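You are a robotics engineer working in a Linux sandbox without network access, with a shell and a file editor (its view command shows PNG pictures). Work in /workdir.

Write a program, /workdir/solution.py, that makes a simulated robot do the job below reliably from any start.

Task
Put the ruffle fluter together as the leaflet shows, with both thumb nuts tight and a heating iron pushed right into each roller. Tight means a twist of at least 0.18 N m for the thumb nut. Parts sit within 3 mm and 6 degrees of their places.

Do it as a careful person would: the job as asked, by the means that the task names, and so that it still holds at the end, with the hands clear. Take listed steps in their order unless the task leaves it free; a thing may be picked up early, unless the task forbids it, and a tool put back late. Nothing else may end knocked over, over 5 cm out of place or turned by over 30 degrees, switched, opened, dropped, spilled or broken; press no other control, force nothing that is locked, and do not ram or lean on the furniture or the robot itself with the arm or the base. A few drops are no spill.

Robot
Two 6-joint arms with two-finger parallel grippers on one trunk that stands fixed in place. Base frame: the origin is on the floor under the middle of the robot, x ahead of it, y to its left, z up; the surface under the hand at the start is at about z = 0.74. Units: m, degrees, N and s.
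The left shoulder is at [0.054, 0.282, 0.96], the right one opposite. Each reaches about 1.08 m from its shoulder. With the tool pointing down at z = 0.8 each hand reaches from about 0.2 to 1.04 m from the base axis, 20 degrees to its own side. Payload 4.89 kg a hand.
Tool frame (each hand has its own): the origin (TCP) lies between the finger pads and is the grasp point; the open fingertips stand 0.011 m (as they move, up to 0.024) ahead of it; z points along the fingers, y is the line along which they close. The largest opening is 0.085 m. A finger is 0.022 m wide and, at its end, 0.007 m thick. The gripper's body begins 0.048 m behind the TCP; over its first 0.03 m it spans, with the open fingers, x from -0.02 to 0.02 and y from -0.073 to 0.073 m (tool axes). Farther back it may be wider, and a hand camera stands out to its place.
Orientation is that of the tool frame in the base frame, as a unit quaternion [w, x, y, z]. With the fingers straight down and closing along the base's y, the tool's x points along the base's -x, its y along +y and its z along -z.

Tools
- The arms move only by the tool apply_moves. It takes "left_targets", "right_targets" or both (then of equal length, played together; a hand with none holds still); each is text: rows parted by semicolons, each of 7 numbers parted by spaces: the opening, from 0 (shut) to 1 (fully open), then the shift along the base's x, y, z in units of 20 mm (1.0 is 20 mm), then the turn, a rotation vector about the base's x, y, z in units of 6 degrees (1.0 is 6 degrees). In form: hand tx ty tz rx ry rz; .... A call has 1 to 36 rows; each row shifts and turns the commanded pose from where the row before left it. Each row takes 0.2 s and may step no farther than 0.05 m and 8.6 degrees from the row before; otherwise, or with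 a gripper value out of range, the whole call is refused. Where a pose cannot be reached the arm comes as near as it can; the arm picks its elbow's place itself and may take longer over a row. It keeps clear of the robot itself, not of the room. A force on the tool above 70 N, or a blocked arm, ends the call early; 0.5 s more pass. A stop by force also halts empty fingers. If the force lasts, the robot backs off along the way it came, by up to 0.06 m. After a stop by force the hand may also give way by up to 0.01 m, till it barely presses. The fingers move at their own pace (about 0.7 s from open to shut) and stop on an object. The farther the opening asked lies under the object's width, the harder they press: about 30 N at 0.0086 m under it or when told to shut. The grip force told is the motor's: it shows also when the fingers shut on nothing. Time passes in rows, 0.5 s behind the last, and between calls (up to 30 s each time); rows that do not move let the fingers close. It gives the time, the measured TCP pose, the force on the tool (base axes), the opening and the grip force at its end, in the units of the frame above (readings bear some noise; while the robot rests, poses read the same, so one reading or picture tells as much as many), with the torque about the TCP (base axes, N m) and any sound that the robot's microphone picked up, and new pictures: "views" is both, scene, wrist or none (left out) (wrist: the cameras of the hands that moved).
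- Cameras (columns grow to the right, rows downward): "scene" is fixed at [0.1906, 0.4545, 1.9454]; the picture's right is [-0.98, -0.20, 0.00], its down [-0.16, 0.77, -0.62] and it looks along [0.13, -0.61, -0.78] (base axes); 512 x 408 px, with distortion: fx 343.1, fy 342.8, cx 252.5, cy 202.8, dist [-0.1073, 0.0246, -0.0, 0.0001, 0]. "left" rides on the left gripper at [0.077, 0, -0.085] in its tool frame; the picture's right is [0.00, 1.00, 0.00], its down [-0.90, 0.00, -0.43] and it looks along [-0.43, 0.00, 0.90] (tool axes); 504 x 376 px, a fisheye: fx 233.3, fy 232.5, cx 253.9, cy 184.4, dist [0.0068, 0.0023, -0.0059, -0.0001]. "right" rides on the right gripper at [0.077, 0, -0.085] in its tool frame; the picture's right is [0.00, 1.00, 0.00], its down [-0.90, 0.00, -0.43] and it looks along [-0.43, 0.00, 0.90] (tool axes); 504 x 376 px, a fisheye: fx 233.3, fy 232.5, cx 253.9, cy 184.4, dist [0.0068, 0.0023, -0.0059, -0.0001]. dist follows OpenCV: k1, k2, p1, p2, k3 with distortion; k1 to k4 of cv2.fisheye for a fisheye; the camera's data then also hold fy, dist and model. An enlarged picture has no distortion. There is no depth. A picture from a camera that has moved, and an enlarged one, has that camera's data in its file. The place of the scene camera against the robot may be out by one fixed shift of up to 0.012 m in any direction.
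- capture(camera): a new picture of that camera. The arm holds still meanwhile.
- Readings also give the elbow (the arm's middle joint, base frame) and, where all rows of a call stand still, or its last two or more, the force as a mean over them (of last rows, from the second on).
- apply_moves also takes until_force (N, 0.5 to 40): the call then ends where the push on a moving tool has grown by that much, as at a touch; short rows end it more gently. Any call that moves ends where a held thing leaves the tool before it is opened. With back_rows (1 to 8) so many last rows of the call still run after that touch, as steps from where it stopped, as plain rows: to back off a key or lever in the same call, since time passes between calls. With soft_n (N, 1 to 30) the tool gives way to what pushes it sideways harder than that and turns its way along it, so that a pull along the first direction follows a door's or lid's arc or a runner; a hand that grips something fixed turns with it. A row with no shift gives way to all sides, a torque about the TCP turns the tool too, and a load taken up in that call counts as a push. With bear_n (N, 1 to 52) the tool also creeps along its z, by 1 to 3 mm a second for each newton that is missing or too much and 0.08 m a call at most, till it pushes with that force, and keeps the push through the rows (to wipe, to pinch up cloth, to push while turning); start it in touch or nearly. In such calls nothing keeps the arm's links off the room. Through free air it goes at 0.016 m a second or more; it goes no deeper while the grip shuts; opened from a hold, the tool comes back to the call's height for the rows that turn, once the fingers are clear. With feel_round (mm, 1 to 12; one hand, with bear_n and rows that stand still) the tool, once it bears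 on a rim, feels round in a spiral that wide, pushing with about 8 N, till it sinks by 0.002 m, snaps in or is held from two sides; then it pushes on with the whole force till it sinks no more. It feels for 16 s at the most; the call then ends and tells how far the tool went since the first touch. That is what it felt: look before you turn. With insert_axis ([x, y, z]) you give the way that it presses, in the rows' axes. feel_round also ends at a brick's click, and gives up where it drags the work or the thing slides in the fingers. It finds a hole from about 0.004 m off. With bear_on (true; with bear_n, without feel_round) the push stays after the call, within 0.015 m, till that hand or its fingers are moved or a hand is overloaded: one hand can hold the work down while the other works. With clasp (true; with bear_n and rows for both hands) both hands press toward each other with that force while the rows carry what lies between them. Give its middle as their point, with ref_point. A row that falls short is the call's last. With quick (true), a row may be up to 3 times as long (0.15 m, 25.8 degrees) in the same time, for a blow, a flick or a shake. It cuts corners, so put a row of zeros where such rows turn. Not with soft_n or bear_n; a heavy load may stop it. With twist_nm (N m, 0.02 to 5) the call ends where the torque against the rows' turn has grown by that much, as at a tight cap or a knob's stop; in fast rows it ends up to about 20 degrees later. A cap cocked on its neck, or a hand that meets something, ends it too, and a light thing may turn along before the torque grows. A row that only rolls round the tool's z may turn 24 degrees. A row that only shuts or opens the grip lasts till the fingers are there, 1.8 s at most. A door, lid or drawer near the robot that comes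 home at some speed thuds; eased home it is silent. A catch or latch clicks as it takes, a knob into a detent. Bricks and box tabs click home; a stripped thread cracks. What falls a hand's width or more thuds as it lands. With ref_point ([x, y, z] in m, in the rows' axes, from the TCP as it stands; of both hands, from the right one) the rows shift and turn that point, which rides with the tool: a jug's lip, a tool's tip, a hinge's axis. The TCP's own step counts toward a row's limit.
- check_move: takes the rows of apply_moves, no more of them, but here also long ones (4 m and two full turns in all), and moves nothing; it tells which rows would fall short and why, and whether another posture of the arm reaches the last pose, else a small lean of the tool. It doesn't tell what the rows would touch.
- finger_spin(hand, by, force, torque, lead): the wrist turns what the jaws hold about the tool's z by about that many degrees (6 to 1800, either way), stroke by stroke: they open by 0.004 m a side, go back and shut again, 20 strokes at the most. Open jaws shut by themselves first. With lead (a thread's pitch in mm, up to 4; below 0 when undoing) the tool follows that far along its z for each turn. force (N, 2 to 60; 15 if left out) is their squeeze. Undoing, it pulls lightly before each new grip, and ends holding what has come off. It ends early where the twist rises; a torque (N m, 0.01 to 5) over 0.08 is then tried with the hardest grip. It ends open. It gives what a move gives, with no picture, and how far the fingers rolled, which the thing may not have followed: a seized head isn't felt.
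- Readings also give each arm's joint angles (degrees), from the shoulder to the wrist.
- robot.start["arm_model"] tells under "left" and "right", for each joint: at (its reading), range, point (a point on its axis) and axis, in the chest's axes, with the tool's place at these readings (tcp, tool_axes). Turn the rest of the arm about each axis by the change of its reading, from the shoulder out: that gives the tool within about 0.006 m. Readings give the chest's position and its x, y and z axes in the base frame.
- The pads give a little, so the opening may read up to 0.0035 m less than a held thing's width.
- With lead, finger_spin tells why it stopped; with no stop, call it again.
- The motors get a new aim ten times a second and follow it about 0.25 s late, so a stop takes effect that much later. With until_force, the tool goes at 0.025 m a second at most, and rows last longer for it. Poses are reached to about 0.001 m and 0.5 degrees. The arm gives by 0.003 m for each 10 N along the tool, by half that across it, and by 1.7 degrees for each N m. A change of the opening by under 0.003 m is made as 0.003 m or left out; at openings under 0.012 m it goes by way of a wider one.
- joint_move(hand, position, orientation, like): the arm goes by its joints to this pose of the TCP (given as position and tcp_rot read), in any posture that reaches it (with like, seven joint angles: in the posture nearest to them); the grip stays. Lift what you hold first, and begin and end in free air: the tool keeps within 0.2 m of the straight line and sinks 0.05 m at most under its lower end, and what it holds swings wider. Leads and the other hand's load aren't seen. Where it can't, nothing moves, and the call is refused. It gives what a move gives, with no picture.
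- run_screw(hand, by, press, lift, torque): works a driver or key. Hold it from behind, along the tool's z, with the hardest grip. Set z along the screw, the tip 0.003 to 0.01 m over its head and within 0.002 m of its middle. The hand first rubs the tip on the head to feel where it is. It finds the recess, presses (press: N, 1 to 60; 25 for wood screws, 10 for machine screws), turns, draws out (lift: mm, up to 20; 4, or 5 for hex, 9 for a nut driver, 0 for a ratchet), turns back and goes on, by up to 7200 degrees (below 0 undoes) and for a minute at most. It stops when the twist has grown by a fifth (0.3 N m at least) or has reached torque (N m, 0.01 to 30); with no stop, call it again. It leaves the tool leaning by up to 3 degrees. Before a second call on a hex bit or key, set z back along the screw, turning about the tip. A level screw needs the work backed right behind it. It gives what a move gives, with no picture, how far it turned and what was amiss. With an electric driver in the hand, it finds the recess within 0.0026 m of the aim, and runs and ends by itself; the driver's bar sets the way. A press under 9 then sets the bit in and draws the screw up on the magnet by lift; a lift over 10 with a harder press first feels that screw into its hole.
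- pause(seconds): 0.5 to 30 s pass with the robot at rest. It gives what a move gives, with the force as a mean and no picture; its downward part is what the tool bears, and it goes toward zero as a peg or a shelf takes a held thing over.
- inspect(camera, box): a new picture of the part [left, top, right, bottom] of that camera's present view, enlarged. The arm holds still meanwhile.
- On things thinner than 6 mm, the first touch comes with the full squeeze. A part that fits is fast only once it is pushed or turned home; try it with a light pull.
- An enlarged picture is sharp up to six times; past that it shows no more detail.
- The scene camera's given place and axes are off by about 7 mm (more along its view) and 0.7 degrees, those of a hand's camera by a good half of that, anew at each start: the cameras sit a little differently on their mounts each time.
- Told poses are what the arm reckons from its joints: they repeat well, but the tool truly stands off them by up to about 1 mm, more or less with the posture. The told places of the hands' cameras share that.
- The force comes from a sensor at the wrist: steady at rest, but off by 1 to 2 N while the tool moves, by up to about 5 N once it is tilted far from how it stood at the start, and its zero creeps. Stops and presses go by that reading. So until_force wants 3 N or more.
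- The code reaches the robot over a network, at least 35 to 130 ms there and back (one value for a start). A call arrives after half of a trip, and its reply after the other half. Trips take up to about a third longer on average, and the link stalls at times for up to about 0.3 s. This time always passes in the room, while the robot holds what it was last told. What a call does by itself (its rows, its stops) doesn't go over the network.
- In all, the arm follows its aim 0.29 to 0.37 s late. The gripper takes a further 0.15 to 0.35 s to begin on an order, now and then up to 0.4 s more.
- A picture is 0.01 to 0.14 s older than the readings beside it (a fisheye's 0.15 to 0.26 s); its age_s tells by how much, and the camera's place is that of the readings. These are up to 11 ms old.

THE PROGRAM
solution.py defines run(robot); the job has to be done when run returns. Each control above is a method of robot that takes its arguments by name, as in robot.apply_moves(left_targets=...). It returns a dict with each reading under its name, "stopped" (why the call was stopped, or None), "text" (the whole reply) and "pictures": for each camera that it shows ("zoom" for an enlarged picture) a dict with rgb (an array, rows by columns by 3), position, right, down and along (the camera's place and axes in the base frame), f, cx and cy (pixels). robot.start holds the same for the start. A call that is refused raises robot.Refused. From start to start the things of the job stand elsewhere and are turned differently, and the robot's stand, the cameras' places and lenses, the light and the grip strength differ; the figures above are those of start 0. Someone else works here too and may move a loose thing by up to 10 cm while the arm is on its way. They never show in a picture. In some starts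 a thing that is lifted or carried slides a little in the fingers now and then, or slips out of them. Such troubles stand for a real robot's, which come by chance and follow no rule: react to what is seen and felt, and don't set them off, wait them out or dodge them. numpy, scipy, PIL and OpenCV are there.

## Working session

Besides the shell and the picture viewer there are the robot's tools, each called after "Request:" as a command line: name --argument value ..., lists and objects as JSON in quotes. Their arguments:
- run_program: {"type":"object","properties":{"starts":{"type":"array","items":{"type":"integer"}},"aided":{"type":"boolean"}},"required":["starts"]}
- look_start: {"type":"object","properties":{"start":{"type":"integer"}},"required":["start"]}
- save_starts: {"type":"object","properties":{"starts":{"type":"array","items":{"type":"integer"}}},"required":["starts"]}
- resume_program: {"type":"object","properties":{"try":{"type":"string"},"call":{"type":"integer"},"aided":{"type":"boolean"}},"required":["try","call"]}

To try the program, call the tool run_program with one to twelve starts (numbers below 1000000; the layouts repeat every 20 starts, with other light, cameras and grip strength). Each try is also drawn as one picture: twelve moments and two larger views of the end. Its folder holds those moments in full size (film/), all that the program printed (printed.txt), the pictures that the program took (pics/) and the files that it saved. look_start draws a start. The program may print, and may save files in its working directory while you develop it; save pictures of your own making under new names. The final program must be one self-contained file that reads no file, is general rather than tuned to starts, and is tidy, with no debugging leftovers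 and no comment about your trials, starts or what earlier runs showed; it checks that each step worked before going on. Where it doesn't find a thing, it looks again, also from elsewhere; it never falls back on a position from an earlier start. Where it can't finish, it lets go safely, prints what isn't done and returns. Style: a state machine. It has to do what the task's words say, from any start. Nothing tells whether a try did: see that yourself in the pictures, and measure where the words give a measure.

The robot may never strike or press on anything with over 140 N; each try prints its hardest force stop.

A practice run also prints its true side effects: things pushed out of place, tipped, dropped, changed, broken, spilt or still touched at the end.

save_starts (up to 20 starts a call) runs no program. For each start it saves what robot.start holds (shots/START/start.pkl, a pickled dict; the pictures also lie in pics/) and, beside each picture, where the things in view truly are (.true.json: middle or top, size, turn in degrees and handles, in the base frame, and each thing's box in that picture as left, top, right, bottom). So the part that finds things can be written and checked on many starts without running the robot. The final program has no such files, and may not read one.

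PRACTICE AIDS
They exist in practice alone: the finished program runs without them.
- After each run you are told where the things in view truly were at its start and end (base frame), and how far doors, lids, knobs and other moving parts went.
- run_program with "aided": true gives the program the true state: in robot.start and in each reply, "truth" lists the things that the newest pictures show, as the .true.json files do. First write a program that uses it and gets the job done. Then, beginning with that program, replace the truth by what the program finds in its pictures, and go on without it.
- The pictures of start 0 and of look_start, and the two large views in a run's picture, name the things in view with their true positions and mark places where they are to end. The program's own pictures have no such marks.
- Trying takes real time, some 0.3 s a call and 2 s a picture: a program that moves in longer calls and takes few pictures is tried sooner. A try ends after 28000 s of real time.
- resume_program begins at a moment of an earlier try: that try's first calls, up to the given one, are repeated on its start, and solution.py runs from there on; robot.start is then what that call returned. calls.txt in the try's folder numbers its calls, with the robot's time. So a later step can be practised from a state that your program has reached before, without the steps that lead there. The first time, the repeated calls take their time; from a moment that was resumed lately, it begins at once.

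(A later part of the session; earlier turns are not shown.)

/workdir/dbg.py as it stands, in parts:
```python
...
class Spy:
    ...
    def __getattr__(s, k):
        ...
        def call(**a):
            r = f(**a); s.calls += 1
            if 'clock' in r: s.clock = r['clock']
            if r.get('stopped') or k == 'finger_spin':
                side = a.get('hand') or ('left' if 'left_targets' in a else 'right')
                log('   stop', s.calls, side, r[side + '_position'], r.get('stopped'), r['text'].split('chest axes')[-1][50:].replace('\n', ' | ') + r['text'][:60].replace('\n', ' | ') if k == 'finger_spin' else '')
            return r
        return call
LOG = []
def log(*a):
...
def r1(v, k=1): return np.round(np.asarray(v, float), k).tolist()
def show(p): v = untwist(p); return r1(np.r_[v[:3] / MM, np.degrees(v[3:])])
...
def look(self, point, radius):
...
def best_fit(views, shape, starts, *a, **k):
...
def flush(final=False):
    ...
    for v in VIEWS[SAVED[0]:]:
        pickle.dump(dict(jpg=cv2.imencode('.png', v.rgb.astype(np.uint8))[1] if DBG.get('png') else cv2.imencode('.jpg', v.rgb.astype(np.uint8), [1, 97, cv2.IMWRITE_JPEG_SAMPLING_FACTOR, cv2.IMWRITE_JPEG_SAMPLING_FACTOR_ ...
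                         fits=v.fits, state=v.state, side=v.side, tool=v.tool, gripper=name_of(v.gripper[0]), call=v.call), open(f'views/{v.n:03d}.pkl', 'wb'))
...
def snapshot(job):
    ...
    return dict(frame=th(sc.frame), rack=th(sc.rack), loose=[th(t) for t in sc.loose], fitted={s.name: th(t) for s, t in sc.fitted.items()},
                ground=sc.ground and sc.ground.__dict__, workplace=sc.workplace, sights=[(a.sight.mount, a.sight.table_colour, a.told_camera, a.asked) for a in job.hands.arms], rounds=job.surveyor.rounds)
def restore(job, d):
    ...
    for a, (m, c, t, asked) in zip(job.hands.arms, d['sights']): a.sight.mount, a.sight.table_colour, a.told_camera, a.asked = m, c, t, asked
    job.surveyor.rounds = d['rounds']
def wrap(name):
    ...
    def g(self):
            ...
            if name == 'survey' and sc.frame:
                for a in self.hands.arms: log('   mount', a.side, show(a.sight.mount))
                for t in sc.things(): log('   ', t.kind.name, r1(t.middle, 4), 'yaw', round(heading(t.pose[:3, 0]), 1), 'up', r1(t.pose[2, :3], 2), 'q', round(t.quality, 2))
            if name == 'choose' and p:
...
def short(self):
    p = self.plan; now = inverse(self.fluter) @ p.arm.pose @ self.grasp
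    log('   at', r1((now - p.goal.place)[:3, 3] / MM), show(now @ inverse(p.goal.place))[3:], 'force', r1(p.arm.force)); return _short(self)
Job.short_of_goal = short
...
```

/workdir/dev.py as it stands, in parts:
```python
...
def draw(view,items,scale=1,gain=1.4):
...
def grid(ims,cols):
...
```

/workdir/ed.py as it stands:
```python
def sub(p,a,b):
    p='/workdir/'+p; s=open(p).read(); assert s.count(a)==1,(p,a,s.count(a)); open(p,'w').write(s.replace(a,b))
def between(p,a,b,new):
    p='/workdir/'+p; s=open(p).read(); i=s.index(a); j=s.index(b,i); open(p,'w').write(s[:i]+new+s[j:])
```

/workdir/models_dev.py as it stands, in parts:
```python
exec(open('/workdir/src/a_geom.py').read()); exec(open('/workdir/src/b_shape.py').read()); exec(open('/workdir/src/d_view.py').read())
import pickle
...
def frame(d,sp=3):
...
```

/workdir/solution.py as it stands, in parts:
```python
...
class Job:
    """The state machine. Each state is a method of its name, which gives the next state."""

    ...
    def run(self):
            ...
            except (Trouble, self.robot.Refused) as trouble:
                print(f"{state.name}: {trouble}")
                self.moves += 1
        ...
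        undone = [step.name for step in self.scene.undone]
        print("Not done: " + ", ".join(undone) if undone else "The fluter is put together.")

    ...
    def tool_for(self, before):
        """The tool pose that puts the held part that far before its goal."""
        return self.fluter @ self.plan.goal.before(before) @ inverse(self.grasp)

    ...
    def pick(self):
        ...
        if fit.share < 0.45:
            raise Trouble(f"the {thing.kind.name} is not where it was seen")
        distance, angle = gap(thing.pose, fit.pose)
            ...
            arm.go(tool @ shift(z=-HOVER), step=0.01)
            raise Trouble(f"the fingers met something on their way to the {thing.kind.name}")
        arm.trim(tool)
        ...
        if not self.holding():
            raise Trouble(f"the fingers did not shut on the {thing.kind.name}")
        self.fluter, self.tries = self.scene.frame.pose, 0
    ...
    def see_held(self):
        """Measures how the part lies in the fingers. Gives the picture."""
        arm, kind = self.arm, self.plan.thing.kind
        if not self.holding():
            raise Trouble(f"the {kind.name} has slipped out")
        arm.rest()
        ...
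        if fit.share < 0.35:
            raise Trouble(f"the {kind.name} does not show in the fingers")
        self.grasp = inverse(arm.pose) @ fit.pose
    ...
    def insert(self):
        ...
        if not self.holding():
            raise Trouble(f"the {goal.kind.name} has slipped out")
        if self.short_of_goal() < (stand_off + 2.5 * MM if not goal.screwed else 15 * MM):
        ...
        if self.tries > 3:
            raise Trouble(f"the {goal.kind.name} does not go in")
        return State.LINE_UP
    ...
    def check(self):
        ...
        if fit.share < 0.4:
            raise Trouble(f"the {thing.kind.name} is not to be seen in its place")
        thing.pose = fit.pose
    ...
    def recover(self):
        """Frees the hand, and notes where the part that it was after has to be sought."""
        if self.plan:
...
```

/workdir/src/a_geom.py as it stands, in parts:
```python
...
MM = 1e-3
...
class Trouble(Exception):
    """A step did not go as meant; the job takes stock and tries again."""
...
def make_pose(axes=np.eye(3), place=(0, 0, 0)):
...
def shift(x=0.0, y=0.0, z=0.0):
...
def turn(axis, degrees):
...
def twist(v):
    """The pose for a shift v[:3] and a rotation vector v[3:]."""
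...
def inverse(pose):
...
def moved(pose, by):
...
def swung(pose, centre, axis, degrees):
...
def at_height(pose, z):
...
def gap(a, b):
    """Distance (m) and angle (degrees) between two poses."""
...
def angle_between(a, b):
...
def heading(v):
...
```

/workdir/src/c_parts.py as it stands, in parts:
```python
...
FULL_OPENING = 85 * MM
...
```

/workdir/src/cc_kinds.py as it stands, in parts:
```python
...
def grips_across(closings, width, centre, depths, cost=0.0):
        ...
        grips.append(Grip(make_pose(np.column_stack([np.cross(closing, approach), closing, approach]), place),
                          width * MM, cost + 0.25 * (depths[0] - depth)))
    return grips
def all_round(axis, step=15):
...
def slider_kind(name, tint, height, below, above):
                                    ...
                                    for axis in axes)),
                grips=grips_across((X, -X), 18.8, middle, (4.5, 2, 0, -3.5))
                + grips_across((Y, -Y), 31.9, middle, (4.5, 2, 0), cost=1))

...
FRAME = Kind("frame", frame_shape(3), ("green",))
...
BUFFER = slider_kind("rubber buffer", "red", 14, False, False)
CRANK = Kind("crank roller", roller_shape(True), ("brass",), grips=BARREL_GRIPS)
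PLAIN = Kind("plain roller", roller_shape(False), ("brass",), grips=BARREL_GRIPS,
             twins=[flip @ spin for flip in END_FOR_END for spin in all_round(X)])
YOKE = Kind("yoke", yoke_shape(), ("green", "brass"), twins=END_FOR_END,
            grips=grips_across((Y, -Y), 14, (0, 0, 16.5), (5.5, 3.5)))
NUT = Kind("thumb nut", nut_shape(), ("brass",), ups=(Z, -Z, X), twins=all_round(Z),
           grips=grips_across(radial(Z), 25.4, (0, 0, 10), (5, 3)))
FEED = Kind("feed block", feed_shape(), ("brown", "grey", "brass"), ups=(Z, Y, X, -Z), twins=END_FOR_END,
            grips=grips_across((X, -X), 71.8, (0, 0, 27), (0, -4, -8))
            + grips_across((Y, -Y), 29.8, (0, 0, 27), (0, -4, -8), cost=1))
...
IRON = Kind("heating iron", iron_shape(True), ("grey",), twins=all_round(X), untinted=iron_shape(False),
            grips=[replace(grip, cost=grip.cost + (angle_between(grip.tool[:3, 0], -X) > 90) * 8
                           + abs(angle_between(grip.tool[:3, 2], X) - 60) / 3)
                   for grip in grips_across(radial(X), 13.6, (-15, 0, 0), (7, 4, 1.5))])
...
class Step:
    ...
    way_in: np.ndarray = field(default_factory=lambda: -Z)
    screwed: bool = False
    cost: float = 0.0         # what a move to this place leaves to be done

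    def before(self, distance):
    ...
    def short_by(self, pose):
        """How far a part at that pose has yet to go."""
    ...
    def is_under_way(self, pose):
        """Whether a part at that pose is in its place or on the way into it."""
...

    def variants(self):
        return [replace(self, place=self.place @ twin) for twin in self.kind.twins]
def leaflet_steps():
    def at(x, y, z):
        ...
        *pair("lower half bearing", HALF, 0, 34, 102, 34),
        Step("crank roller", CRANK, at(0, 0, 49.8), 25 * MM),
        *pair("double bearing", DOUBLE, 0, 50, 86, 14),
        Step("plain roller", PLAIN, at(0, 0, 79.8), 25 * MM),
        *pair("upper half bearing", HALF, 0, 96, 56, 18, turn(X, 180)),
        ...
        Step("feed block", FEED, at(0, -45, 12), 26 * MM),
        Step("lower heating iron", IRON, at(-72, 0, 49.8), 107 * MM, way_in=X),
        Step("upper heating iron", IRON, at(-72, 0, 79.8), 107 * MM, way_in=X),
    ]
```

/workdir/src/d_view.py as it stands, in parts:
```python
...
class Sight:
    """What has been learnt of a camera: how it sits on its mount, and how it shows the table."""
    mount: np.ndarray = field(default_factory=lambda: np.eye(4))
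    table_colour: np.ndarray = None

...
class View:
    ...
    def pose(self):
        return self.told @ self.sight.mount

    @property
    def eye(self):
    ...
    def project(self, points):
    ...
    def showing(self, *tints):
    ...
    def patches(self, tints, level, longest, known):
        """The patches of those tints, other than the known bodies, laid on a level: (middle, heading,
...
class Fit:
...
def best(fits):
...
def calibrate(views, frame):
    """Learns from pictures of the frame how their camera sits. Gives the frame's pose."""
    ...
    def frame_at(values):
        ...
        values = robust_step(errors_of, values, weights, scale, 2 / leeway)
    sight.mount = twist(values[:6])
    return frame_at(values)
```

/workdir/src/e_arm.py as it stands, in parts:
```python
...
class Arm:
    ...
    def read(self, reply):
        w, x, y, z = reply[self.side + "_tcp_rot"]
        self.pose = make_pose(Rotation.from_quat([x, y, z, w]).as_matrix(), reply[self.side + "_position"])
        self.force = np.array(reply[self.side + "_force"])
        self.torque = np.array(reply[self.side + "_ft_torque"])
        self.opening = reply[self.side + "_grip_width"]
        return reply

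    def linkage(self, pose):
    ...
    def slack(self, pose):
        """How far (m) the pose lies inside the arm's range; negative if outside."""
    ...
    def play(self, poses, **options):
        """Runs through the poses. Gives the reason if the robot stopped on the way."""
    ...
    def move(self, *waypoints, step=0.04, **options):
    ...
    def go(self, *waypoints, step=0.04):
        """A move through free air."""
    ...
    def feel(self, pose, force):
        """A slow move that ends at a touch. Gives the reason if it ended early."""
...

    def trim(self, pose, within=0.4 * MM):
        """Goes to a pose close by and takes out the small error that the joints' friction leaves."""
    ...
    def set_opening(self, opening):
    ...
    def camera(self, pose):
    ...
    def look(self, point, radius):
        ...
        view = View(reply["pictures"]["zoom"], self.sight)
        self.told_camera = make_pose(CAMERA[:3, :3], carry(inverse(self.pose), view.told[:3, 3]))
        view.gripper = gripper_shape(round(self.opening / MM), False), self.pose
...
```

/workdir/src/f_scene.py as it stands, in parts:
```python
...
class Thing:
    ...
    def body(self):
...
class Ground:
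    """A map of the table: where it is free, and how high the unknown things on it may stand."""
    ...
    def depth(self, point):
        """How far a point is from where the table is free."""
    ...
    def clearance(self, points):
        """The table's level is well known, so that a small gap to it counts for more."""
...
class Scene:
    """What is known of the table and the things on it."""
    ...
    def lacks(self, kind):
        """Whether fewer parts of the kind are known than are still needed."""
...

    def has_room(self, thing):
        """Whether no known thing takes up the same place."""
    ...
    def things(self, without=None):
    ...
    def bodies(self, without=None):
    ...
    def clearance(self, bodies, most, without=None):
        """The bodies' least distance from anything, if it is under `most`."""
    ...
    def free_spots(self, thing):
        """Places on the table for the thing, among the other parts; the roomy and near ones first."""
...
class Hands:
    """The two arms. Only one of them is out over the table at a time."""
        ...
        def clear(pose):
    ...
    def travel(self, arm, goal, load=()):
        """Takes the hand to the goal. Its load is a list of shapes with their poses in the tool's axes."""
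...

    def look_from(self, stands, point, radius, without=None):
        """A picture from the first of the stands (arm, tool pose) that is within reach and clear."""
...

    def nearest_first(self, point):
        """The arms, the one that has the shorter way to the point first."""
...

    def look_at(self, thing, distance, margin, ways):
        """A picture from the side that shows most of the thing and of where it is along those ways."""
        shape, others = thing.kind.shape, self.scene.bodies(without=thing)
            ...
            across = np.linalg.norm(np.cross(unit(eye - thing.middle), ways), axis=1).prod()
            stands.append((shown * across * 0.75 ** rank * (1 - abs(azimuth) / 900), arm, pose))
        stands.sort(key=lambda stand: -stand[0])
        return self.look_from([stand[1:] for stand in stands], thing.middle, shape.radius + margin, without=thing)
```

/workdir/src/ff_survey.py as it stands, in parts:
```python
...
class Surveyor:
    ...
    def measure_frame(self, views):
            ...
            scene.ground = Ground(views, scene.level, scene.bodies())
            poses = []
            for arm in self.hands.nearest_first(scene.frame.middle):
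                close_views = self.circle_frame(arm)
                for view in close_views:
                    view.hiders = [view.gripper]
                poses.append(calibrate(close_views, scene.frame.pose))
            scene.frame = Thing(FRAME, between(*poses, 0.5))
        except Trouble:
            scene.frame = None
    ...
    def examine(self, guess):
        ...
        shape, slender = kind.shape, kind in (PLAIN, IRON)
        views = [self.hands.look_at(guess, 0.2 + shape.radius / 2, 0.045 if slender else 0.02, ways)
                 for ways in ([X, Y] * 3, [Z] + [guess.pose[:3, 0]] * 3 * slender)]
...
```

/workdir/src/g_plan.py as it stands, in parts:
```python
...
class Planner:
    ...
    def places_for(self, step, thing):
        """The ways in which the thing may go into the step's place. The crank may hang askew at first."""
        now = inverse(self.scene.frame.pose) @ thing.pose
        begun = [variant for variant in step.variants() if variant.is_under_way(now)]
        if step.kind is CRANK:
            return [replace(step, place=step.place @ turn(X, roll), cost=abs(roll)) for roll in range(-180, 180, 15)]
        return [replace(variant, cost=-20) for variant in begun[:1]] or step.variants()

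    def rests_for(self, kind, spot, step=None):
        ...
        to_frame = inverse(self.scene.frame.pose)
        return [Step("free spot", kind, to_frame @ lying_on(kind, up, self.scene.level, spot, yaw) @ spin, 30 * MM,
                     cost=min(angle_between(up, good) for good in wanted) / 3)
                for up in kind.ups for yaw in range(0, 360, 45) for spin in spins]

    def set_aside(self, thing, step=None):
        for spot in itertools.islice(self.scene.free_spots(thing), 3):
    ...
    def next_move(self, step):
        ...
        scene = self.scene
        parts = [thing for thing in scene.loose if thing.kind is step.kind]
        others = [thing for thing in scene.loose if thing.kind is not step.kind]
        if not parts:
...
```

View /workdir/v/a.png

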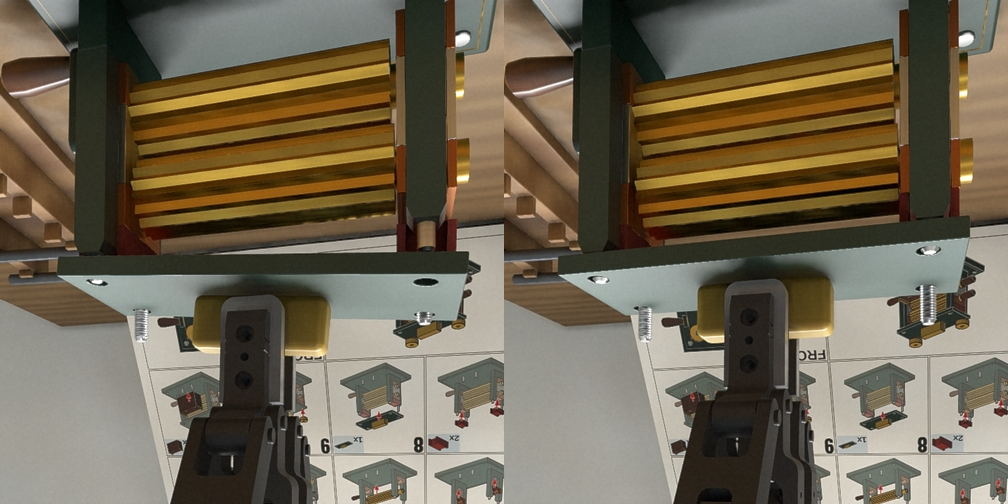

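```bash
cd /workdir
python3 - <<'E'
from ed import *
# per-arm offset
sub('src/d_view.py','''    """What has been learnt of a camera: how it sits on its mount, and how it shows the table."""
    mount: np.ndarray = field(default_factory=lambda: np.eye(4))
''','''    """What has been learnt of a camera: how it sits on its mount, how far its arm stands off the
    places that it tells, and how it shows the table."""
    mount: np.ndarray = field(default_factory=lambda: np.eye(4))
    offset: np.ndarray = field(default_factory=lambda: np.zeros(3))
''')
sub('src/d_view.py','''        return self.told @ self.sight.mount

''','''        return moved(self.told, self.sight.offset) @ self.sight.mount

''')
sub('src/d_view.py','''    sight.mount = twist(values[:6])
    return frame_at(values)''','''    sight.mount = twist(values[:6])
    return frame_at(values)''')
sub('src/e_arm.py','''        self.pose = make_pose(Rotation.from_quat([x, y, z, w]).as_matrix(), reply[self.side + "_position"])
        self.force = np.array(reply[self.side + "_force"])
        self.torque = np.array(reply[self.side + "_ft_torque"])
        self.opening = reply[self.side + "_grip_width"]
        return reply
''','''        self.told = make_pose(Rotation.from_quat([x, y, z, w]).as_matrix(), reply[self.side + "_position"])
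        self.opening = reply[self.side + "_grip_width"]
        return reply

    @property
    def pose(self):
        return moved(self.told, self.sight.offset)
''')
sub('src/e_arm.py','carry(inverse(self.pose), view.told[:3, 3]))','carry(inverse(self.told), view.told[:3, 3]))')
sub('src/e_arm.py','''    def trim(self''','''    def wriggle(self, way):
        """Presses along that way and feels round until the held part sinks in."""
        self.play([self.pose] * 2, bear_n=10, feel_round=2, insert_axis=[float(v) for v in way])

    def spin(self, torque, pitch):
        """Screws on what lies between the fingers, for a minute at most. Gives whether the torque was reached."""
        reply = self.read(self.robot.finger_spin(hand=self.side, by=1800, torque=torque, lead=pitch))
        self.asked, self.still = self.opening, False
        return "rose to the torque" in (reply["stopped"] or "")

    def trim(self''')
sub('src/ff_survey.py','''            poses = []
            for arm in self.hands.nearest_first(scene.frame.middle):
                close_views = self.circle_frame(arm)
                for view in close_views:
                    view.hiders = [view.gripper]
                poses.append(calibrate(close_views, scene.frame.pose))
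            scene.frame = Thing(FRAME, between(*poses, 0.5))
''','''            poses = {}
            for arm in self.hands.nearest_first(scene.frame.middle):
                close_views = self.circle_frame(arm)
                for view in close_views:
                    view.hiders = [view.gripper]
                poses[arm] = calibrate(close_views, scene.frame.pose)
            scene.frame = Thing(FRAME, between(*poses.values(), 0.5))
            for arm, pose in poses.items():
                arm.sight.offset = (scene.frame.pose - pose)[:3, 3]
''')
# kinds
sub('src/cc_kinds.py','cost + 0.25 * (depths[0] - depth)','cost + 0.4 * (depths[0] - depth)')
sub('src/cc_kinds.py','(4.5, 2, 0, -3.5)','(4.5, 2, 0)')
sub('src/cc_kinds.py','''    def variants(self):''','''    def is_home(self, pose):
        distance, angle = gap(self.place, pose)
        return distance < 2.5 * MM and angle < 5

    def variants(self):''')
sub('src/g_plan.py','''    def set_aside(self''','''    def rest_for_held(self, arm, thing, grip):
        """A place on the table for a part that is already held by that grip, or None."""
        for spot in itertools.islice(self.scene.free_spots(thing), 3):
            rests = self.rests_for(thing.kind, spot)
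            tilts = [angle_between(-Z, (rest.place @ grip.tool)[:3, 2]) for rest in rests]
            costs = {rest: rest.cost + (tilt / 25) ** 2 + self.putting(arm, thing, grip, rest)[0]
                     for rest, tilt in zip(rests, tilts) if tilt < min(tilts) + 30}
            if np.isfinite(min(costs.values())):
                return min(costs, key=costs.get)
        return None

    def set_aside(self''')
sub('src/g_plan.py','''        parts = [thing for thing in scene.loose if thing.kind is step.kind]
''','''        parts = scene.on_the_way(step) or [thing for thing in scene.loose if thing.kind is step.kind]
''')
sub('src/f_scene.py','''    def has_room(self''','''    def in_fluter(self, thing):
        """The thing's pose in the fluter's axes."""
        return inverse(self.frame.pose) @ thing.pose

    def on_the_way(self, step):
        """The loose parts that are in the step's place or on their way into it."""
        return [thing for thing in self.loose if thing.kind is step.kind
                and any(variant.is_under_way(self.in_fluter(thing)) for variant in step.variants())]

    def has_room(self''')
sub('src/g_plan.py','''        now = inverse(self.scene.frame.pose) @ thing.pose
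        begun = [variant for variant in step.variants() if variant.is_under_way(now)]
        if step.kind is CRANK:
            return [replace(step, place=step.place @ turn(X, roll), cost=abs(roll)) for roll in range(-180, 180, 15)]
        return [replace(variant, cost=-20) for variant in begun[:1]] or step.variants()
''','''        begun = [variant for variant in step.variants() if variant.is_under_way(self.scene.in_fluter(thing))]
        if step.kind is CRANK and not begun:
            return [replace(step, place=step.place @ turn(X, roll), cost=abs(roll)) for roll in range(-180, 180, 15)]
        return begun[:1] or step.variants()
''')
E
cat > src/h_job.py <<'E'
# ---------------------------------------------------------------- the job

SQUEEZE = 9 * MM        # how far under a part's width the fingers are driven
TIGHT = 0.28            # N m, for a thumb nut
PITCH = 1.0             # mm, of the studs
MOST_MOVES = 16         # moves and setbacks for one step


class State(enum.Enum):
    SURVEY = enum.auto()
    SEEK = enum.auto()
    CHOOSE = enum.auto()
    PICK = enum.auto()
    CARRY = enum.auto()
    LINE_UP = enum.auto()
    INSERT = enum.auto()
    CENTRE = enum.auto()
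    TIGHTEN = enum.auto()
    LET_GO = enum.auto()
    CHECK = enum.auto()
    RECOVER = enum.auto()
    FINISH = enum.auto()
    END = enum.auto()


class Job:
    """The state machine. Each state is a method of its name, which gives the next state."""

    def __init__(self, robot):
        self.robot, self.scene = robot, Scene()
        self.hands = Hands(robot, self.scene)
        self.surveyor, self.planner = Surveyor(self.hands), Planner(self.hands)
        self.plan = None
        self.grasp = None       # the pose of the held part in the tool's axes
        self.fluter = None      # the pose of the frame as the working hand last saw it
        self.lost = None        # a part that is no longer where it was last known
        self.driven = None      # the name of the step whose part the hand has just driven home
        self.moves = self.tries = 0

    def run(self):
        state = State.SURVEY
        while state is not State.END:
            try:
                state = getattr(self, state.name.lower())()
            except (Trouble, self.robot.Refused) as trouble:
                print(f"{state.name}: {trouble}")
                self.moves += 1
                state = (State.END if state is State.FINISH
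                         else State.FINISH if self.moves > MOST_MOVES + 3 else State.RECOVER)
        undone = [step.name for step in self.scene.undone]
        print("Not done: " + ", ".join(undone) if undone else "The fluter is put together.")

    # ---- what the states share

    @property
    def arm(self):
        return self.plan.arm

    @property
    def load(self):
        return [(self.plan.thing.kind.shape, self.grasp)]

    @property
    def way_in(self):
        return self.fluter[:3, :3] @ self.plan.goal.way_in

    @property
    def held_pose(self):
        """The held part's pose in the fluter's axes."""
        return inverse(self.fluter) @ self.arm.pose @ self.grasp

    @property
    def actual_grip(self):
        return replace(self.plan.grip, tool=inverse(self.grasp))

    def holding(self):
        return self.grasp is not None and -4.5 * MM < self.arm.opening - self.plan.grip.width < 2 * MM

    def tool_for(self, before):
        """The tool pose that puts the held part that far before its goal."""
        return self.fluter @ self.plan.goal.before(before) @ inverse(self.grasp)

    def short_of_goal(self):
        return self.plan.goal.short_by(self.held_pose)

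    def frame_in(self, view):
        """The frame's pose as that picture shows it; the hand's own errors drop out against it."""
        known, hiders = self.scene.frame.pose, view.hiders
        view.hiders = [body for body in hiders if body[0] is not FRAME.shape]
        fit = best_fit([view], FRAME.shape, [known], (1.5, 1.5, 0, 0, 0, 0), tries=1)
        view.hiders = hiders
        return fit.pose if fit.share > 0.5 and gap(fit.pose, known)[0] < 3 * MM else known

    def seen_on_way(self, view):
        """Measures how far the part has got on the way to its goal. Gives whether it shows there."""
        thing, goal = self.plan.thing, self.plan.goal
        self.fluter = self.frame_in(view)
        starts = [self.fluter @ goal.before(distance) @ spin for distance in np.arange(-2 * MM, goal.lead_in, 2 * MM)
                  for spin in (all_round(X) if thing.kind is CRANK else [np.eye(4)])]
        fit = best_fit([view], thing.kind.shape, starts, (*(1 + 2 * abs(goal.way_in)), 3, 3, 3),
                       axes=self.fluter[:3, :3], tries=4)
        if fit.share > 0.45:
            pose = inverse(self.fluter) @ fit.pose
            if goal.is_under_way(pose):
                pose[:3, 3] = goal.before(goal.short_by(pose))[:3, 3]
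            thing.pose = self.scene.frame.pose @ pose
        return fit.share > 0.45

    def see_held(self):
        """Measures how the part lies in the fingers. Gives the picture."""
        arm, plan, kind = self.arm, self.plan, self.plan.thing.kind
        arm.rest()
        if not self.holding():
            raise Trouble(f"the {kind.name} has slipped out")
        held = Thing(kind, arm.pose @ self.grasp)
        view = self.hands.look(arm, held.middle, max(kind.shape.radius + 8 * MM, 40 * MM))
        axes, pads = arm.pose[:3, :3], carry(arm.pose, (0, 0, 0.015))
        leeway = (3, 0.5, 3, 1, 5, 1)
        fit = best_fit([view], kind.shape, [held.pose], leeway, axes=axes)
        if fit.share < 0.6:
            starts = [moved(swung(held.pose, pads, axes[:, 1], angle), axes @ (x * MM, 0, z * MM))
                      for angle in range(-30, 31, 5) for x in range(-8, 9, 2) for z in range(-4, 13, 2)]
            fit = best([fit, best_fit([view], kind.shape, starts, leeway, axes=axes, tries=6)])
        # One picture tells little of depth, so a small shift across the pads is not believed at first.
        across = (carry(fit.pose, kind.shape.middle) - held.middle) @ axes[:, 0]
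        if abs(across) < 1.6 * MM and self.tries % 2 == 0:
            fit = best_fit([view], kind.shape, [moved(fit.pose, -across * axes[:, 0])], (0, *leeway[1:]), axes=axes)
        if fit.share < 0.35:
            raise Trouble(f"the {kind.name} does not show in the fingers")
        self.grasp = inverse(arm.pose) @ fit.pose
        distance, angle = gap(self.actual_grip.tool, plan.grip.tool)
        if distance > 5 * MM or angle > 6:
            cost, plan.stand_off = self.planner.putting(arm, plan.thing, self.actual_grip, plan.goal)
            if np.isinf(cost):
                raise Trouble(f"the {kind.name} has slid too far in the fingers")
        view.hiders.append((kind.shape, fit.pose))
        return view

    def lay_down(self):
        """Lays the held part on a free spot, or else on what is under it."""
        arm, plan = self.arm, self.plan
        rest = self.moves <= MOST_MOVES + 1 and self.planner.rest_for_held(arm, plan.thing, self.actual_grip)
        if rest:
            plan.goal = rest
            self.hands.travel(arm, self.tool_for(rest.lead_in), self.load)
        arm.feel(at_height(arm.pose, self.scene.level), 5)

    def release(self, back):
        """Opens the fingers and draws them off in that direction."""
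        arm, plan = self.arm, self.plan
        plan.thing.pose, self.grasp = arm.pose @ self.grasp, None
        arm.set_opening(max(arm.opening, plan.grip.width + LET_GO))
        arm.go(moved(arm.pose, back * 0.03), step=0.015)

    # ---- the states

    def survey(self):
        self.surveyor.survey()
        return State.CHOOSE

    def seek(self):
        lost, self.lost = self.lost, None
        self.surveyor.seek(lost.kind, lost.middle)
        return State.SURVEY if self.scene.lacks(lost.kind) else State.CHOOSE

    def choose(self):
        """Ticks off the present step if its part is home, or else plans the next move towards it."""
        scene, self.plan = self.scene, None
        if not scene.undone:
            return State.FINISH
        step = scene.undone[0]
        for thing in scene.on_the_way(step):
            home = any(variant.is_home(scene.in_fluter(thing)) for variant in step.variants())
            if home and (step.may_slide or self.driven == step.name):
                scene.loose.remove(thing)
                scene.fitted[step] = Thing(step.kind, scene.frame.pose @ step.place)
                self.moves = 0
                return State.CHOOSE
        if self.moves >= MOST_MOVES:
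            return State.FINISH
        self.moves += 1
        self.plan, self.driven = self.planner.next_move(step), None
        return State.PICK

    def pick(self):
        arm, thing, grip = self.arm, self.plan.thing, self.plan.grip
        shape, known = thing.kind.shape, thing.pose
        under_way = self.plan.goal.is_under_way(self.scene.in_fluter(thing))
        arm.asked = min(self.plan.opening, FULL_OPENING)
        self.hands.travel(arm, known @ grip.tool @ shift(z=-HOVER))
        view = self.hands.look(arm, thing.middle, shape.radius + 12 * MM, without=thing)
        self.fluter, self.tries = self.scene.frame.pose, 0
        if under_way:
            self.seen_on_way(view)
        else:
            fit = best_fit([view], shape, [known], FLAT, 6 * MM)
            if fit.share < 0.45:
                raise Trouble(f"the {thing.kind.name} is not where it was seen")
            thing.pose = fit.pose
        distance, angle = gap(known, thing.pose)
        if distance > 4 * MM or angle > 7 and thing.kind is not NUT:
            return State.CHOOSE
        pose = self.fluter @ self.scene.in_fluter(thing)
        tool = pose @ grip.tool
        arm.go(tool @ shift(z=-0.8 * HOVER), step=0.01)
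        if arm.feel(tool, 6):
            arm.go(tool @ shift(z=-HOVER), step=0.01)
            raise Trouble(f"the fingers met something on their way to the {thing.kind.name}")
        arm.trim(tool)
        arm.set_opening(grip.width - SQUEEZE)
        self.grasp = inverse(arm.pose) @ pose
        self.grasp = moved(self.grasp, (inverse(grip.tool) - self.grasp)[:3, 3] * Y)
        self.scene.loose.remove(thing)
        if not self.holding():
            raise Trouble(f"the fingers did not shut on the {thing.kind.name}")
        if under_way:
            return State.INSERT
        arm.go(moved(arm.pose, 0.03 * Z), step=0.01)
        return State.CARRY

    def carry(self):
        self.see_held()
        self.hands.travel(self.arm, self.tool_for(self.plan.goal.lead_in + 4 * MM), self.load)
        return State.LINE_UP

    def line_up(self):
        self.fluter = self.frame_in(self.see_held())
        self.arm.trim(self.tool_for(self.plan.goal.lead_in))
        return State.INSERT

    def insert(self):
        arm, goal, stand_off = self.arm, self.plan.goal, self.plan.stand_off
        enough = 10 * MM if goal.screwed else stand_off + (6 if goal.may_slide else 2.5) * MM
        aim = self.tool_for(stand_off or -6 * MM)
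        arm.feel(aim, 8)
        if self.holding() and self.short_of_goal() > enough and not goal.may_slide:
            arm.wriggle(self.way_in)
        if not self.holding():
            raise Trouble(f"the {goal.kind.name} has slipped out")
        if self.short_of_goal() < enough:
            return State.TIGHTEN if goal.screwed else State.CENTRE if goal.centred else State.LET_GO
        self.tries += 1
        arm.go(moved(arm.pose, (self.short_of_goal() - goal.lead_in - 2 * MM) * self.way_in), step=0.01)
        if self.tries > 3:
            raise Trouble(f"the {goal.kind.name} does not go in")
        return State.LINE_UP

    def centre(self):
        """Feels for both ends of a roller's play and leaves it midway, so that the next bearings pass its barrel."""
        arm, along = self.arm, self.fluter[:3, 0]
        start, ends = moved(arm.pose, 0.5 * MM * Z), []
        for side in (1, -1):
            arm.move(moved(start, side * 6 * MM * along), step=0.6 * MM, until_force=4)
            ends.append((arm.pose - start)[:3, 3] @ along)
        arm.trim(moved(start, np.mean(ends) * along), 0.25 * MM)
        return State.LET_GO

    def tighten(self):
        """Takes the nut anew, square to its stud, and spins it down until the twist is reached."""
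        arm, plan = self.arm, self.plan
        short = self.short_of_goal()
        arm.set_opening(plan.grip.width + LET_GO)
        self.grasp = inverse(plan.grip.tool)
        arm.trim(self.tool_for(short))
        if not any(arm.spin(TIGHT, PITCH) for _ in range(5)):
            raise Trouble("the thumb nut does not get tight")
        return State.LET_GO

    def let_go(self):
        self.scene.loose.append(self.plan.thing)
        self.driven = self.plan.goal.name
        self.release(-self.way_in)
        return State.CHECK

    def check(self):
        """Measures where the part has come to rest. A bearing that stays up sits on the barrel of a
        roller, which then has to be centred again."""
        scene, goal, thing = self.scene, self.plan.goal, self.plan.thing
        thing.pose = scene.frame.pose @ goal.place
        views = self.hands.looks_at(thing, 0.2, 0.025, [self.way_in])
        if not any(self.seen_on_way(view) for view in itertools.islice(views, 3)):
            raise Trouble(f"the {thing.kind.name} is not to be seen in its place")
        rollers = [step for step in scene.fitted if step.centred]
        if rollers and goal.may_slide and thing.kind is not BUFFER and goal.short_by(scene.in_fluter(thing)) > 8 * MM:
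            scene.loose.append(scene.fitted.pop(rollers[-1]))
        return State.CHOOSE

    def recover(self):
        """Frees the hand, and notes where the part that it was after has to be sought."""
        if self.grasp is not None:
            self.arm.rest()
            under_way = self.plan.goal.is_under_way(self.held_pose)
            if self.holding() and not under_way:
                self.lay_down()
            self.release(-self.way_in if under_way else Z)
        if self.plan:
            self.lost, self.plan = self.plan.thing, None
            if self.lost in self.scene.loose:
                self.scene.loose.remove(self.lost)
        return State.FINISH if self.moves >= MOST_MOVES else State.SEEK if self.lost else State.SURVEY

    def finish(self):
        for arm in self.hands.arms:
            self.hands.park(arm)
        return State.END


def run(robot):
    Job(robot).run()
E
python3 - <<'E'
from ed import *
sub('src/cc_kinds.py','''    screwed: bool = False
''','''    screwed: bool = False
    centred: bool = False
''')
sub('src/cc_kinds.py','at(0, 0, 49.8), 25 * MM)','at(0, 0, 49.8), 25 * MM, centred=True)')
sub('src/cc_kinds.py','at(0, 0, 79.8), 25 * MM)','at(0, 0, 79.8), 25 * MM, centred=True)')
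between('src/f_scene.py','    def look_from(self','    def nearest_first','''    def can_stand(self, arm, pose):
        return arm.slack(pose) > 0.01 and self.scene.clearance(arm.bodies(pose, FULL_OPENING), 0.03) > 0.025

    def look_from(self, stands, point, radius, without=None):
        """A picture from the first of the stands (arm, tool pose) that is within reach and clear."""
        for arm, pose in stands:
            if self.can_stand(arm, pose):
                self.travel(arm, pose)
                return self.look(arm, point, radius, without)
        raise Trouble("there is no place to look from")

''')
sub('src/f_scene.py','''    def look_at(self, thing, distance, margin, ways):
        """A picture from the side that shows most of the thing and of where it is along those ways."""''','''    def looks_at(self, thing, distance, margin, ways):
        """Pictures from different sides, first from that which shows most of the thing and of where it
        is along those ways."""''')
sub('src/f_scene.py','''            stands.append((shown * across * 0.75 ** rank * (1 - abs(azimuth) / 900), arm, pose))
        stands.sort(key=lambda stand: -stand[0])
        return self.look_from([stand[1:] for stand in stands], thing.middle, shape.radius + margin, without=thing)
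''','''            stands.append((shown * across * 0.75 ** rank * (1 - abs(azimuth) / 900), arm, pose))
        stands, middle = [stand[1:] for stand in sorted(stands, key=lambda stand: -stand[0])], thing.middle
        while True:
            view = self.look_from(stands, middle, shape.radius + margin, without=thing)
            yield view
            stands = [(arm, pose) for arm, pose in stands
                      if angle_between(arm.camera(pose)[:3, 3] - middle, view.eye - middle) > 30]
''')
sub('src/ff_survey.py','''        views = [self.hands.look_at(guess, 0.2 + shape.radius / 2, 0.045 if slender else 0.02, ways)''','''        views = [next(self.hands.looks_at(guess, 0.2 + shape.radius / 2, 0.045 if slender else 0.02, ways))''')
# harness
sub('dbg.py',"mount=v.sight.mount,","mount=v.sight.mount, offset=v.sight.offset,")
sub('dbg.py',"sights=[(a.sight.mount, a.sight.table_colour, a.told_camera, a.asked) for a in job.hands.arms],","sights=[(a.sight.mount, a.sight.table_colour, a.told_camera, a.asked) for a in job.hands.arms], offsets=[a.sight.offset for a in job.hands.arms], driven=job.driven,")
sub('dbg.py',"    job.surveyor.rounds = d['rounds']","""    job.surveyor.rounds = d['rounds']; job.driven = d.get('driven')
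    for a, o in zip(job.hands.arms, d.get('offsets', ())): a.sight.offset = o""")
sub('dbg.py',"show(a.sight.mount))","show(a.sight.mount), r1(a.sight.offset / MM))")
sub('dbg.py',"for t in sc.things(): log(","for t in [sc.frame, sc.rack, *sc.loose]: t and log(")
sub('dbg.py',"'force', r1(p.arm.force)); return","'force', r1(self.robot.last[p.arm.side + '_force'])); return")
sub('dbg.py',"            if 'clock' in r: s.clock = r['clock']","            if 'clock' in r: s.clock = r['clock']\n            if 'left_force' in r: s.last = r\n            if 'truth' in r and r['truth']: s.truth = r['truth']")
sub('dbg.py',"r['text'].split('chest axes')[-1][50:].replace('\\n', ' | ') + r['text'][:60].replace('\\n', ' | ') if k == 'finger_spin' else '')","(r['fingers rolled'], r['strokes']) if k == 'finger_spin' else '')")
E
cat sv.py; cat dev.py
```

```text
# show saved views with their fits: sv.py RUN n n n ... [-s scale] [-c cols] [-g]
from dev import *
K={k.name:k for k in(FRAME,RACK,HALF,DOUBLE,BUFFER,CRANK,PLAIN,YOKE,NUT,FEED,IRON)}
def shape_of(n): return K[n].shape if isinstance(n,str) else gripper_shape(n[1],False)
def rundir(r): return r if '/' in r else sorted(glob.glob(f'/workdir/runs/*{r}'))[-1]
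def load_view(run,n):
    d=pickle.load(open(f'{rundir(run)}/views/{n:03d}.pkl','rb'))
    pic=dict(rgb=cv2.imdecode(d['jpg'],1),right=d['told'][:3,0],down=d['told'][:3,1],along=d['told'][:3,2],position=d['told'][:3,3],f=d['f'],cx=d['centre'][0],cy=d['centre'][1])
    v=View(pic,Sight(d['mount'],d['colour'])); v.gripper=(shape_of(d['gripper']),d['tool']); v.hiders=[v.gripper]; v.d=d; return v
def picture(run,n,scale=1,grip=False,plain=False):
    v=load_view(run,n); d=v.d; im=draw(v,[],scale)
    fits=[] if plain else d['fits'] if d['state'] not in('survey','seek') else sorted(d['fits'],key=lambda f:-f[2])[:12]
    last={}
    for f in fits: last[(f[0],*np.round(f[1][:2,3]/.03))]=max(f,last.get((f[0],*np.round(f[1][:2,3]/.03)),f),key=lambda f:f[2])
    for name,pose,share,start,hiders in last.values():
        v.hiders=[(shape_of(a),b) for a,b in hiders]
        o=draw(v,[(shape_of(name),pose)],scale); m=(o!=draw(v,[],scale)).any(2); im[m]=o[m]
    if grip:
        for c in v.gripper[0].corners:
            m=v.silhouette([(type('S',(),dict(corners=[c])),v.gripper[1])])
            for k in cv2.findContours(cv2.resize(m,None,fx=scale,fy=scale,interpolation=cv2.INTER_NEAREST),cv2.RETR_EXTERNAL,cv2.CHAIN_APPROX_SIMPLE)[0]: cv2.polylines(im,[k],True,(255,200,0),1)
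    cv2.putText(im,f"{n} {d['state']} "+' '.join(f'{f[2]:.2f}' for f in last.values())[:30],(4,16),0,.55,(255,255,255),2); return im
if __name__=='__main__':
    import argparse; ap=argparse.ArgumentParser(); ap.add_argument('run'); ap.add_argument('n',nargs='+'); ap.add_argument('-s',type=float,default=1); ap.add_argument('-c',type=int,default=3); ap.add_argument('-g',action='store_true'); ap.add_argument('-p',action='store_true'); a=ap.parse_args()
    ns=[(r,k) for x in a.n for r,y in [x.split(':') if ':' in x else (a.run,x)] for k in (range(int(y.split('-')[0]),int(y.split('-')[-1])+1))]
    im=grid([picture(r,n,max(1,int(a.s)),a.g,a.p) for r,n in ns],min(a.c,len(ns)))
    cv2.imwrite('v/a.png',im if a.s>=1 else cv2.resize(im,None,fx=a.s,fy=a.s,interpolation=cv2.INTER_AREA))
import glob,pickle,time,sys
for _f in sorted(glob.glob('/workdir/src/*.py')): exec(compile(open(_f).read(),_f,'exec'))
from tl import tiles
from truth import truth
def draw(view,items,scale=1,gain=1.4):
    im=(255*(view.rgb[:,:,::-1]/255.)**(1/gain)).astype(np.uint8).copy()
    im=cv2.resize(im,None,fx=scale,fy=scale,interpolation=cv2.INTER_CUBIC)
    for shape,pose in items:
        m=match_edges(view,shape,pose,2); e=m.errors(pose,view.pose)
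        for p,ok in zip(view.project(carry(pose,m.points)),(np.abs(e)<1.2)&(m.weights>0.3)):
            cv2.circle(im,tuple(np.round(((p+.5)*scale-.5)*16).astype(int)),12,(0,255,0) if ok else (0,0,255),-1,cv2.LINE_AA,4)
    return im
def grid(ims,cols):
    h=max(i.shape[0] for i in ims); w=max(i.shape[1] for i in ims)
    ims=[cv2.copyMakeBorder(i,0,h-i.shape[0],0,w-i.shape[1],cv2.BORDER_CONSTANT) for i in ims]
    while len(ims)%cols: ims.append(np.zeros_like(ims[0]))
    return np.vstack([np.hstack(ims[i:i+cols]) for i in range(0,len(ims),cols)])
```

```bash
cd /workdir && python3 - <<'E'
from ed import *
sub('src/g_plan.py','spot, yaw) @ spin, 30 * MM,\n','spot, yaw) @ spin, 30 * MM, 2 * MM,\n')
sub('sv.py',"Sight(d['mount'],d['colour'])","Sight(d['mount'],d.get('offset',np.zeros(3)),d['colour'])")
E
cat tl.py; cat > t10.py <<'E'
from sv import *
for run,n,z in (('019_start6',103,49.8),('019_start6',121,79.8)):
    v=load_view(run,n); f=v.d['fits'][-1]; v.hiders=[(shape_of(a),b) for a,b in f[4]]
    frame=[p for s,p in v.hiders if s is FRAME.shape][0]
    hid=v.hiders; v.hiders=[b for b in hid if b[0] is not FRAME.shape]
    fit=best_fit([v],FRAME.shape,[frame],(1.5,1.5,0,0,0,0),tries=1); v.hiders=hid
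    print('frame',fit.share,(fit.pose-frame)[:3,3]*1e3); frame=fit.pose
    goal=[s for s in leaflet_steps() if s.kind is IRON][z>60]
    starts=[frame@goal.before(d) for d in np.arange(-2*MM,goal.lead_in,2*MM)]
    fit=best_fit([v],IRON.shape,starts,(3,1,1,3,3,3),axes=frame[:3,:3],tries=4)
    print(fit.share,fit.merit,np.round((inverse(frame)@fit.pose-goal.place)[:3,3]*1e3,1))
    cv2.imwrite(f'v/b{n}.png',draw(v,[(IRON.shape,fit.pose)],3))
    p=v.project(carry(fit.pose,(-.012,0,0)))*3; im=cv2.imread(f'v/b{n}.png'); x,y=p.astype(int); cv2.imwrite(f'v/b{n}.png',im[max(y-220,0):y+220,max(x-220,0):x+220])
cv2.imwrite('v/a.png',grid([cv2.imread('v/b103.png'),cv2.imread('v/b121.png')],2))
E
python3 t10.py
```

```text
import pickle,sys,glob,numpy as np,cv2
def tiles(s): return pickle.load(open(glob.glob(f'/workdir/runs/01[123]_start{s}/tiles.pkl')[0],'rb'))
frame 0.8404437303543091 [ 0.05055939 -0.33533207  0.        ]
0.8148148059844971 34.0 [ 1.1  0.2 -0.4]
frame 0.7318633198738098 [ 0.36164415 -0.68539425  0.        ]
0.5982879996299744 12.777442932128906 [ 0.6 -0.5 -0.3]
```

View /workdir/v/a.png

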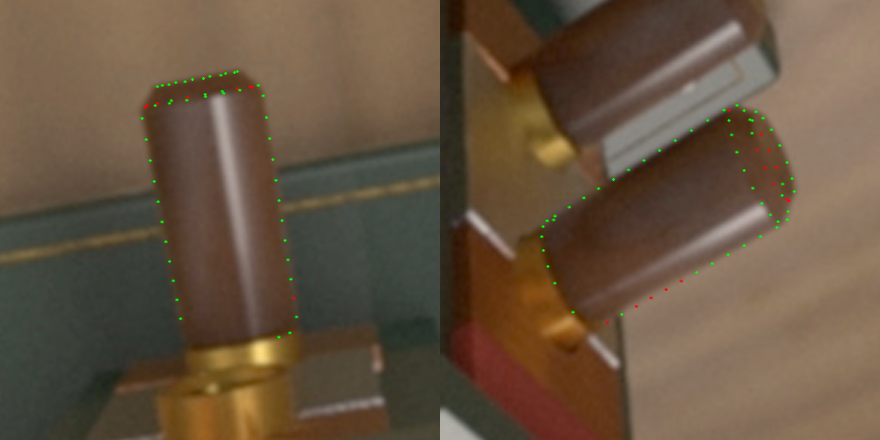

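```bash
cd /workdir && sed -i 's/at(-72, 0, 49.8), 107/at(-71, 0, 49.8), 108/; s/at(-72, 0, 79.8), 107/at(-71, 0, 79.8), 108/' src/cc_kinds.py && python3 sv.py 019_start6 26-31 -c 3 -s 0.8
```

```text
(no output)
```

View /workdir/v/a.png

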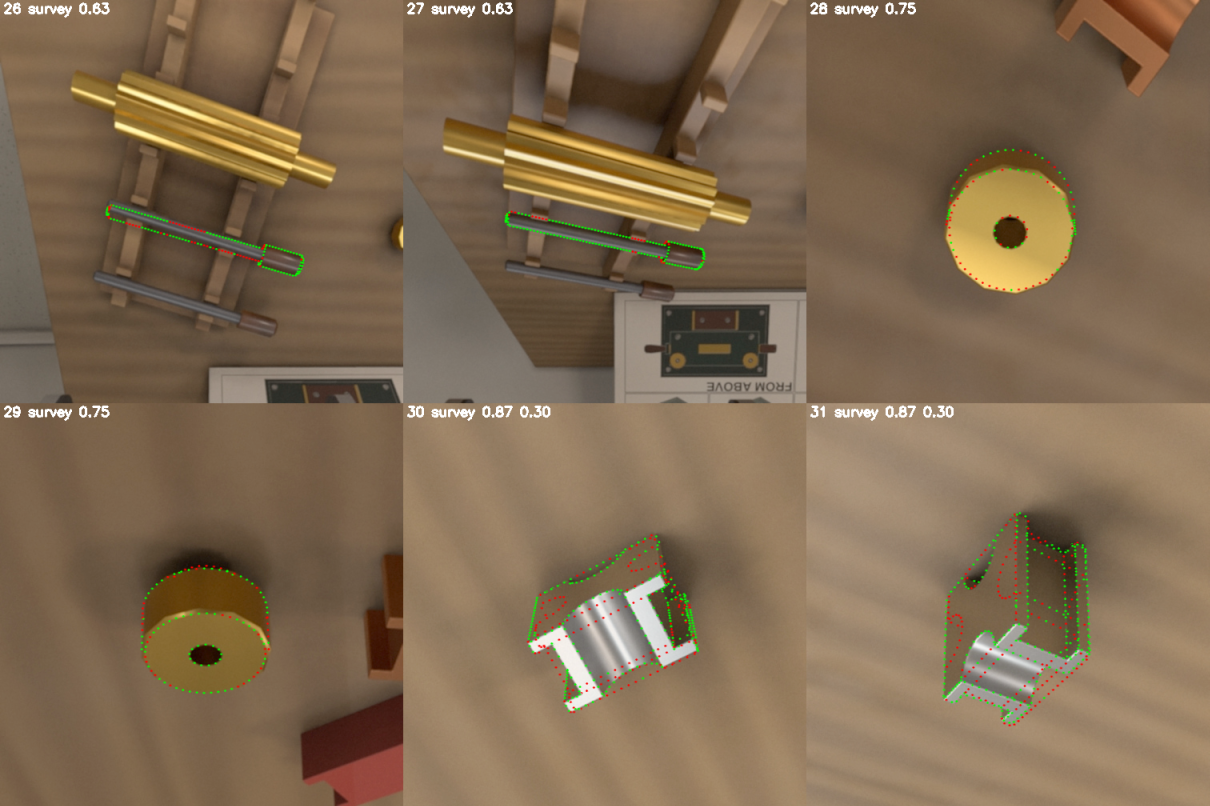

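```bash
cd /workdir && cat >> sv.py <<'E'
def scene_of(run,snap=None):
    d=pickle.load(open(f'{rundir(run)}/snap/{snap}.pkl' if snap else sorted(glob.glob(f'{rundir(run)}/snap/*.pkl'),key=lambda f:int(f.split('/')[-1][:-4]))[0],'rb'))
    th=lambda t:t and Thing(K[t[0]],t[1],t[2]); sc=Scene()
    sc.frame,sc.rack,sc.loose=th(d['frame']),th(d['rack']),[th(t) for t in d['loose']]
    sc.fitted={s:th(d['fitted'][s.name]) for s in sc.steps if s.name in d['fitted']}
    sc.ground=Ground.__new__(Ground); sc.ground.__dict__.update(d['ground']); sc.workplace=d['workplace']; return sc
class NoHands:
    def __init__(s,scene): s.scene=scene
E
python3 - <<'E'
import re
s=open('/workdir/sv.py').read(); i=s.index("if __name__"); j=s.index("def scene_of")
open('/workdir/sv.py','w').write(s[:i]+s[j:]+s[i:j])
E
cat > t10.py <<'E'
from sv import *
run='019_start6'; sc=scene_of(run); views=[load_view(run,n) for n in range(12)]
sc.loose=[t for t in sc.loose if t.kind in (PLAIN,CRANK,YOKE,FEED)]; sc.rack=None
sc.ground=Ground(views,sc.level,[sc.frame.body])
su=Surveyor(NoHands(sc))
for t in list(su.lying_as_usual(views,IRON))[:8]: print(np.round(t.middle,3),round(heading(t.pose[:3,0])),round(t.quality,2))
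ims=[]
for n in (1,2):
    v=views[n]; m=v.showing('grey'); im=draw(v,[]); im[m>0]=(255,0,0); ims.append(im)
    for p in v.patches(('grey',),sc.level+.034,.25,[sc.frame.body]):
        if p[2]>.02: print(n,np.round(p[0],3),np.round(p[1]),np.round(p[2:],3),sc.ground.depth(p[0]))
cv2.imwrite('v/a.png',grid(ims,2))
E
python3 t10.py
```

```text
[ 0.867 -0.32   0.773] -109 0.68
[ 0.825 -0.306  0.773] -108 0.53
[0.982 0.125 0.773] -151 0.33
[0.288 0.073 0.773] 61 0.2
[0.704 0.579 0.773] 107 0.1
[ 0.85  -0.424  0.773] 0 0.09
[ 0.78  -0.313  0.773] -91 0.09
[0.319 0.254 0.773] -88 0.07
1 [ 0.821 -0.276  0.773] 79.0 [0.02  0.008] 0.0
1 [ 0.808 -0.332  0.773] 88.0 [0.073 0.027] 0.0
1 [ 0.812 -0.457  0.773] 88.0 [0.071 0.01 ] 0.03
2 [ 0.999 -0.21   0.773] 89.0 [0.2   0.157] 0.065
2 [ 0.863 -0.332  0.773] 71.0 [0.101 0.009] 0.0
2 [ 0.824 -0.306  0.773] 71.0 [0.126 0.008] 0.0
2 [ 1.    -0.462  0.773] 178.0 [0.139 0.084] 0.035
2 [ 0.921 -0.445  0.773] 90.0 [0.048 0.006] 0.02
2 [ 0.835 -0.435  0.773] 175.0 [0.155 0.046] 0.01
```

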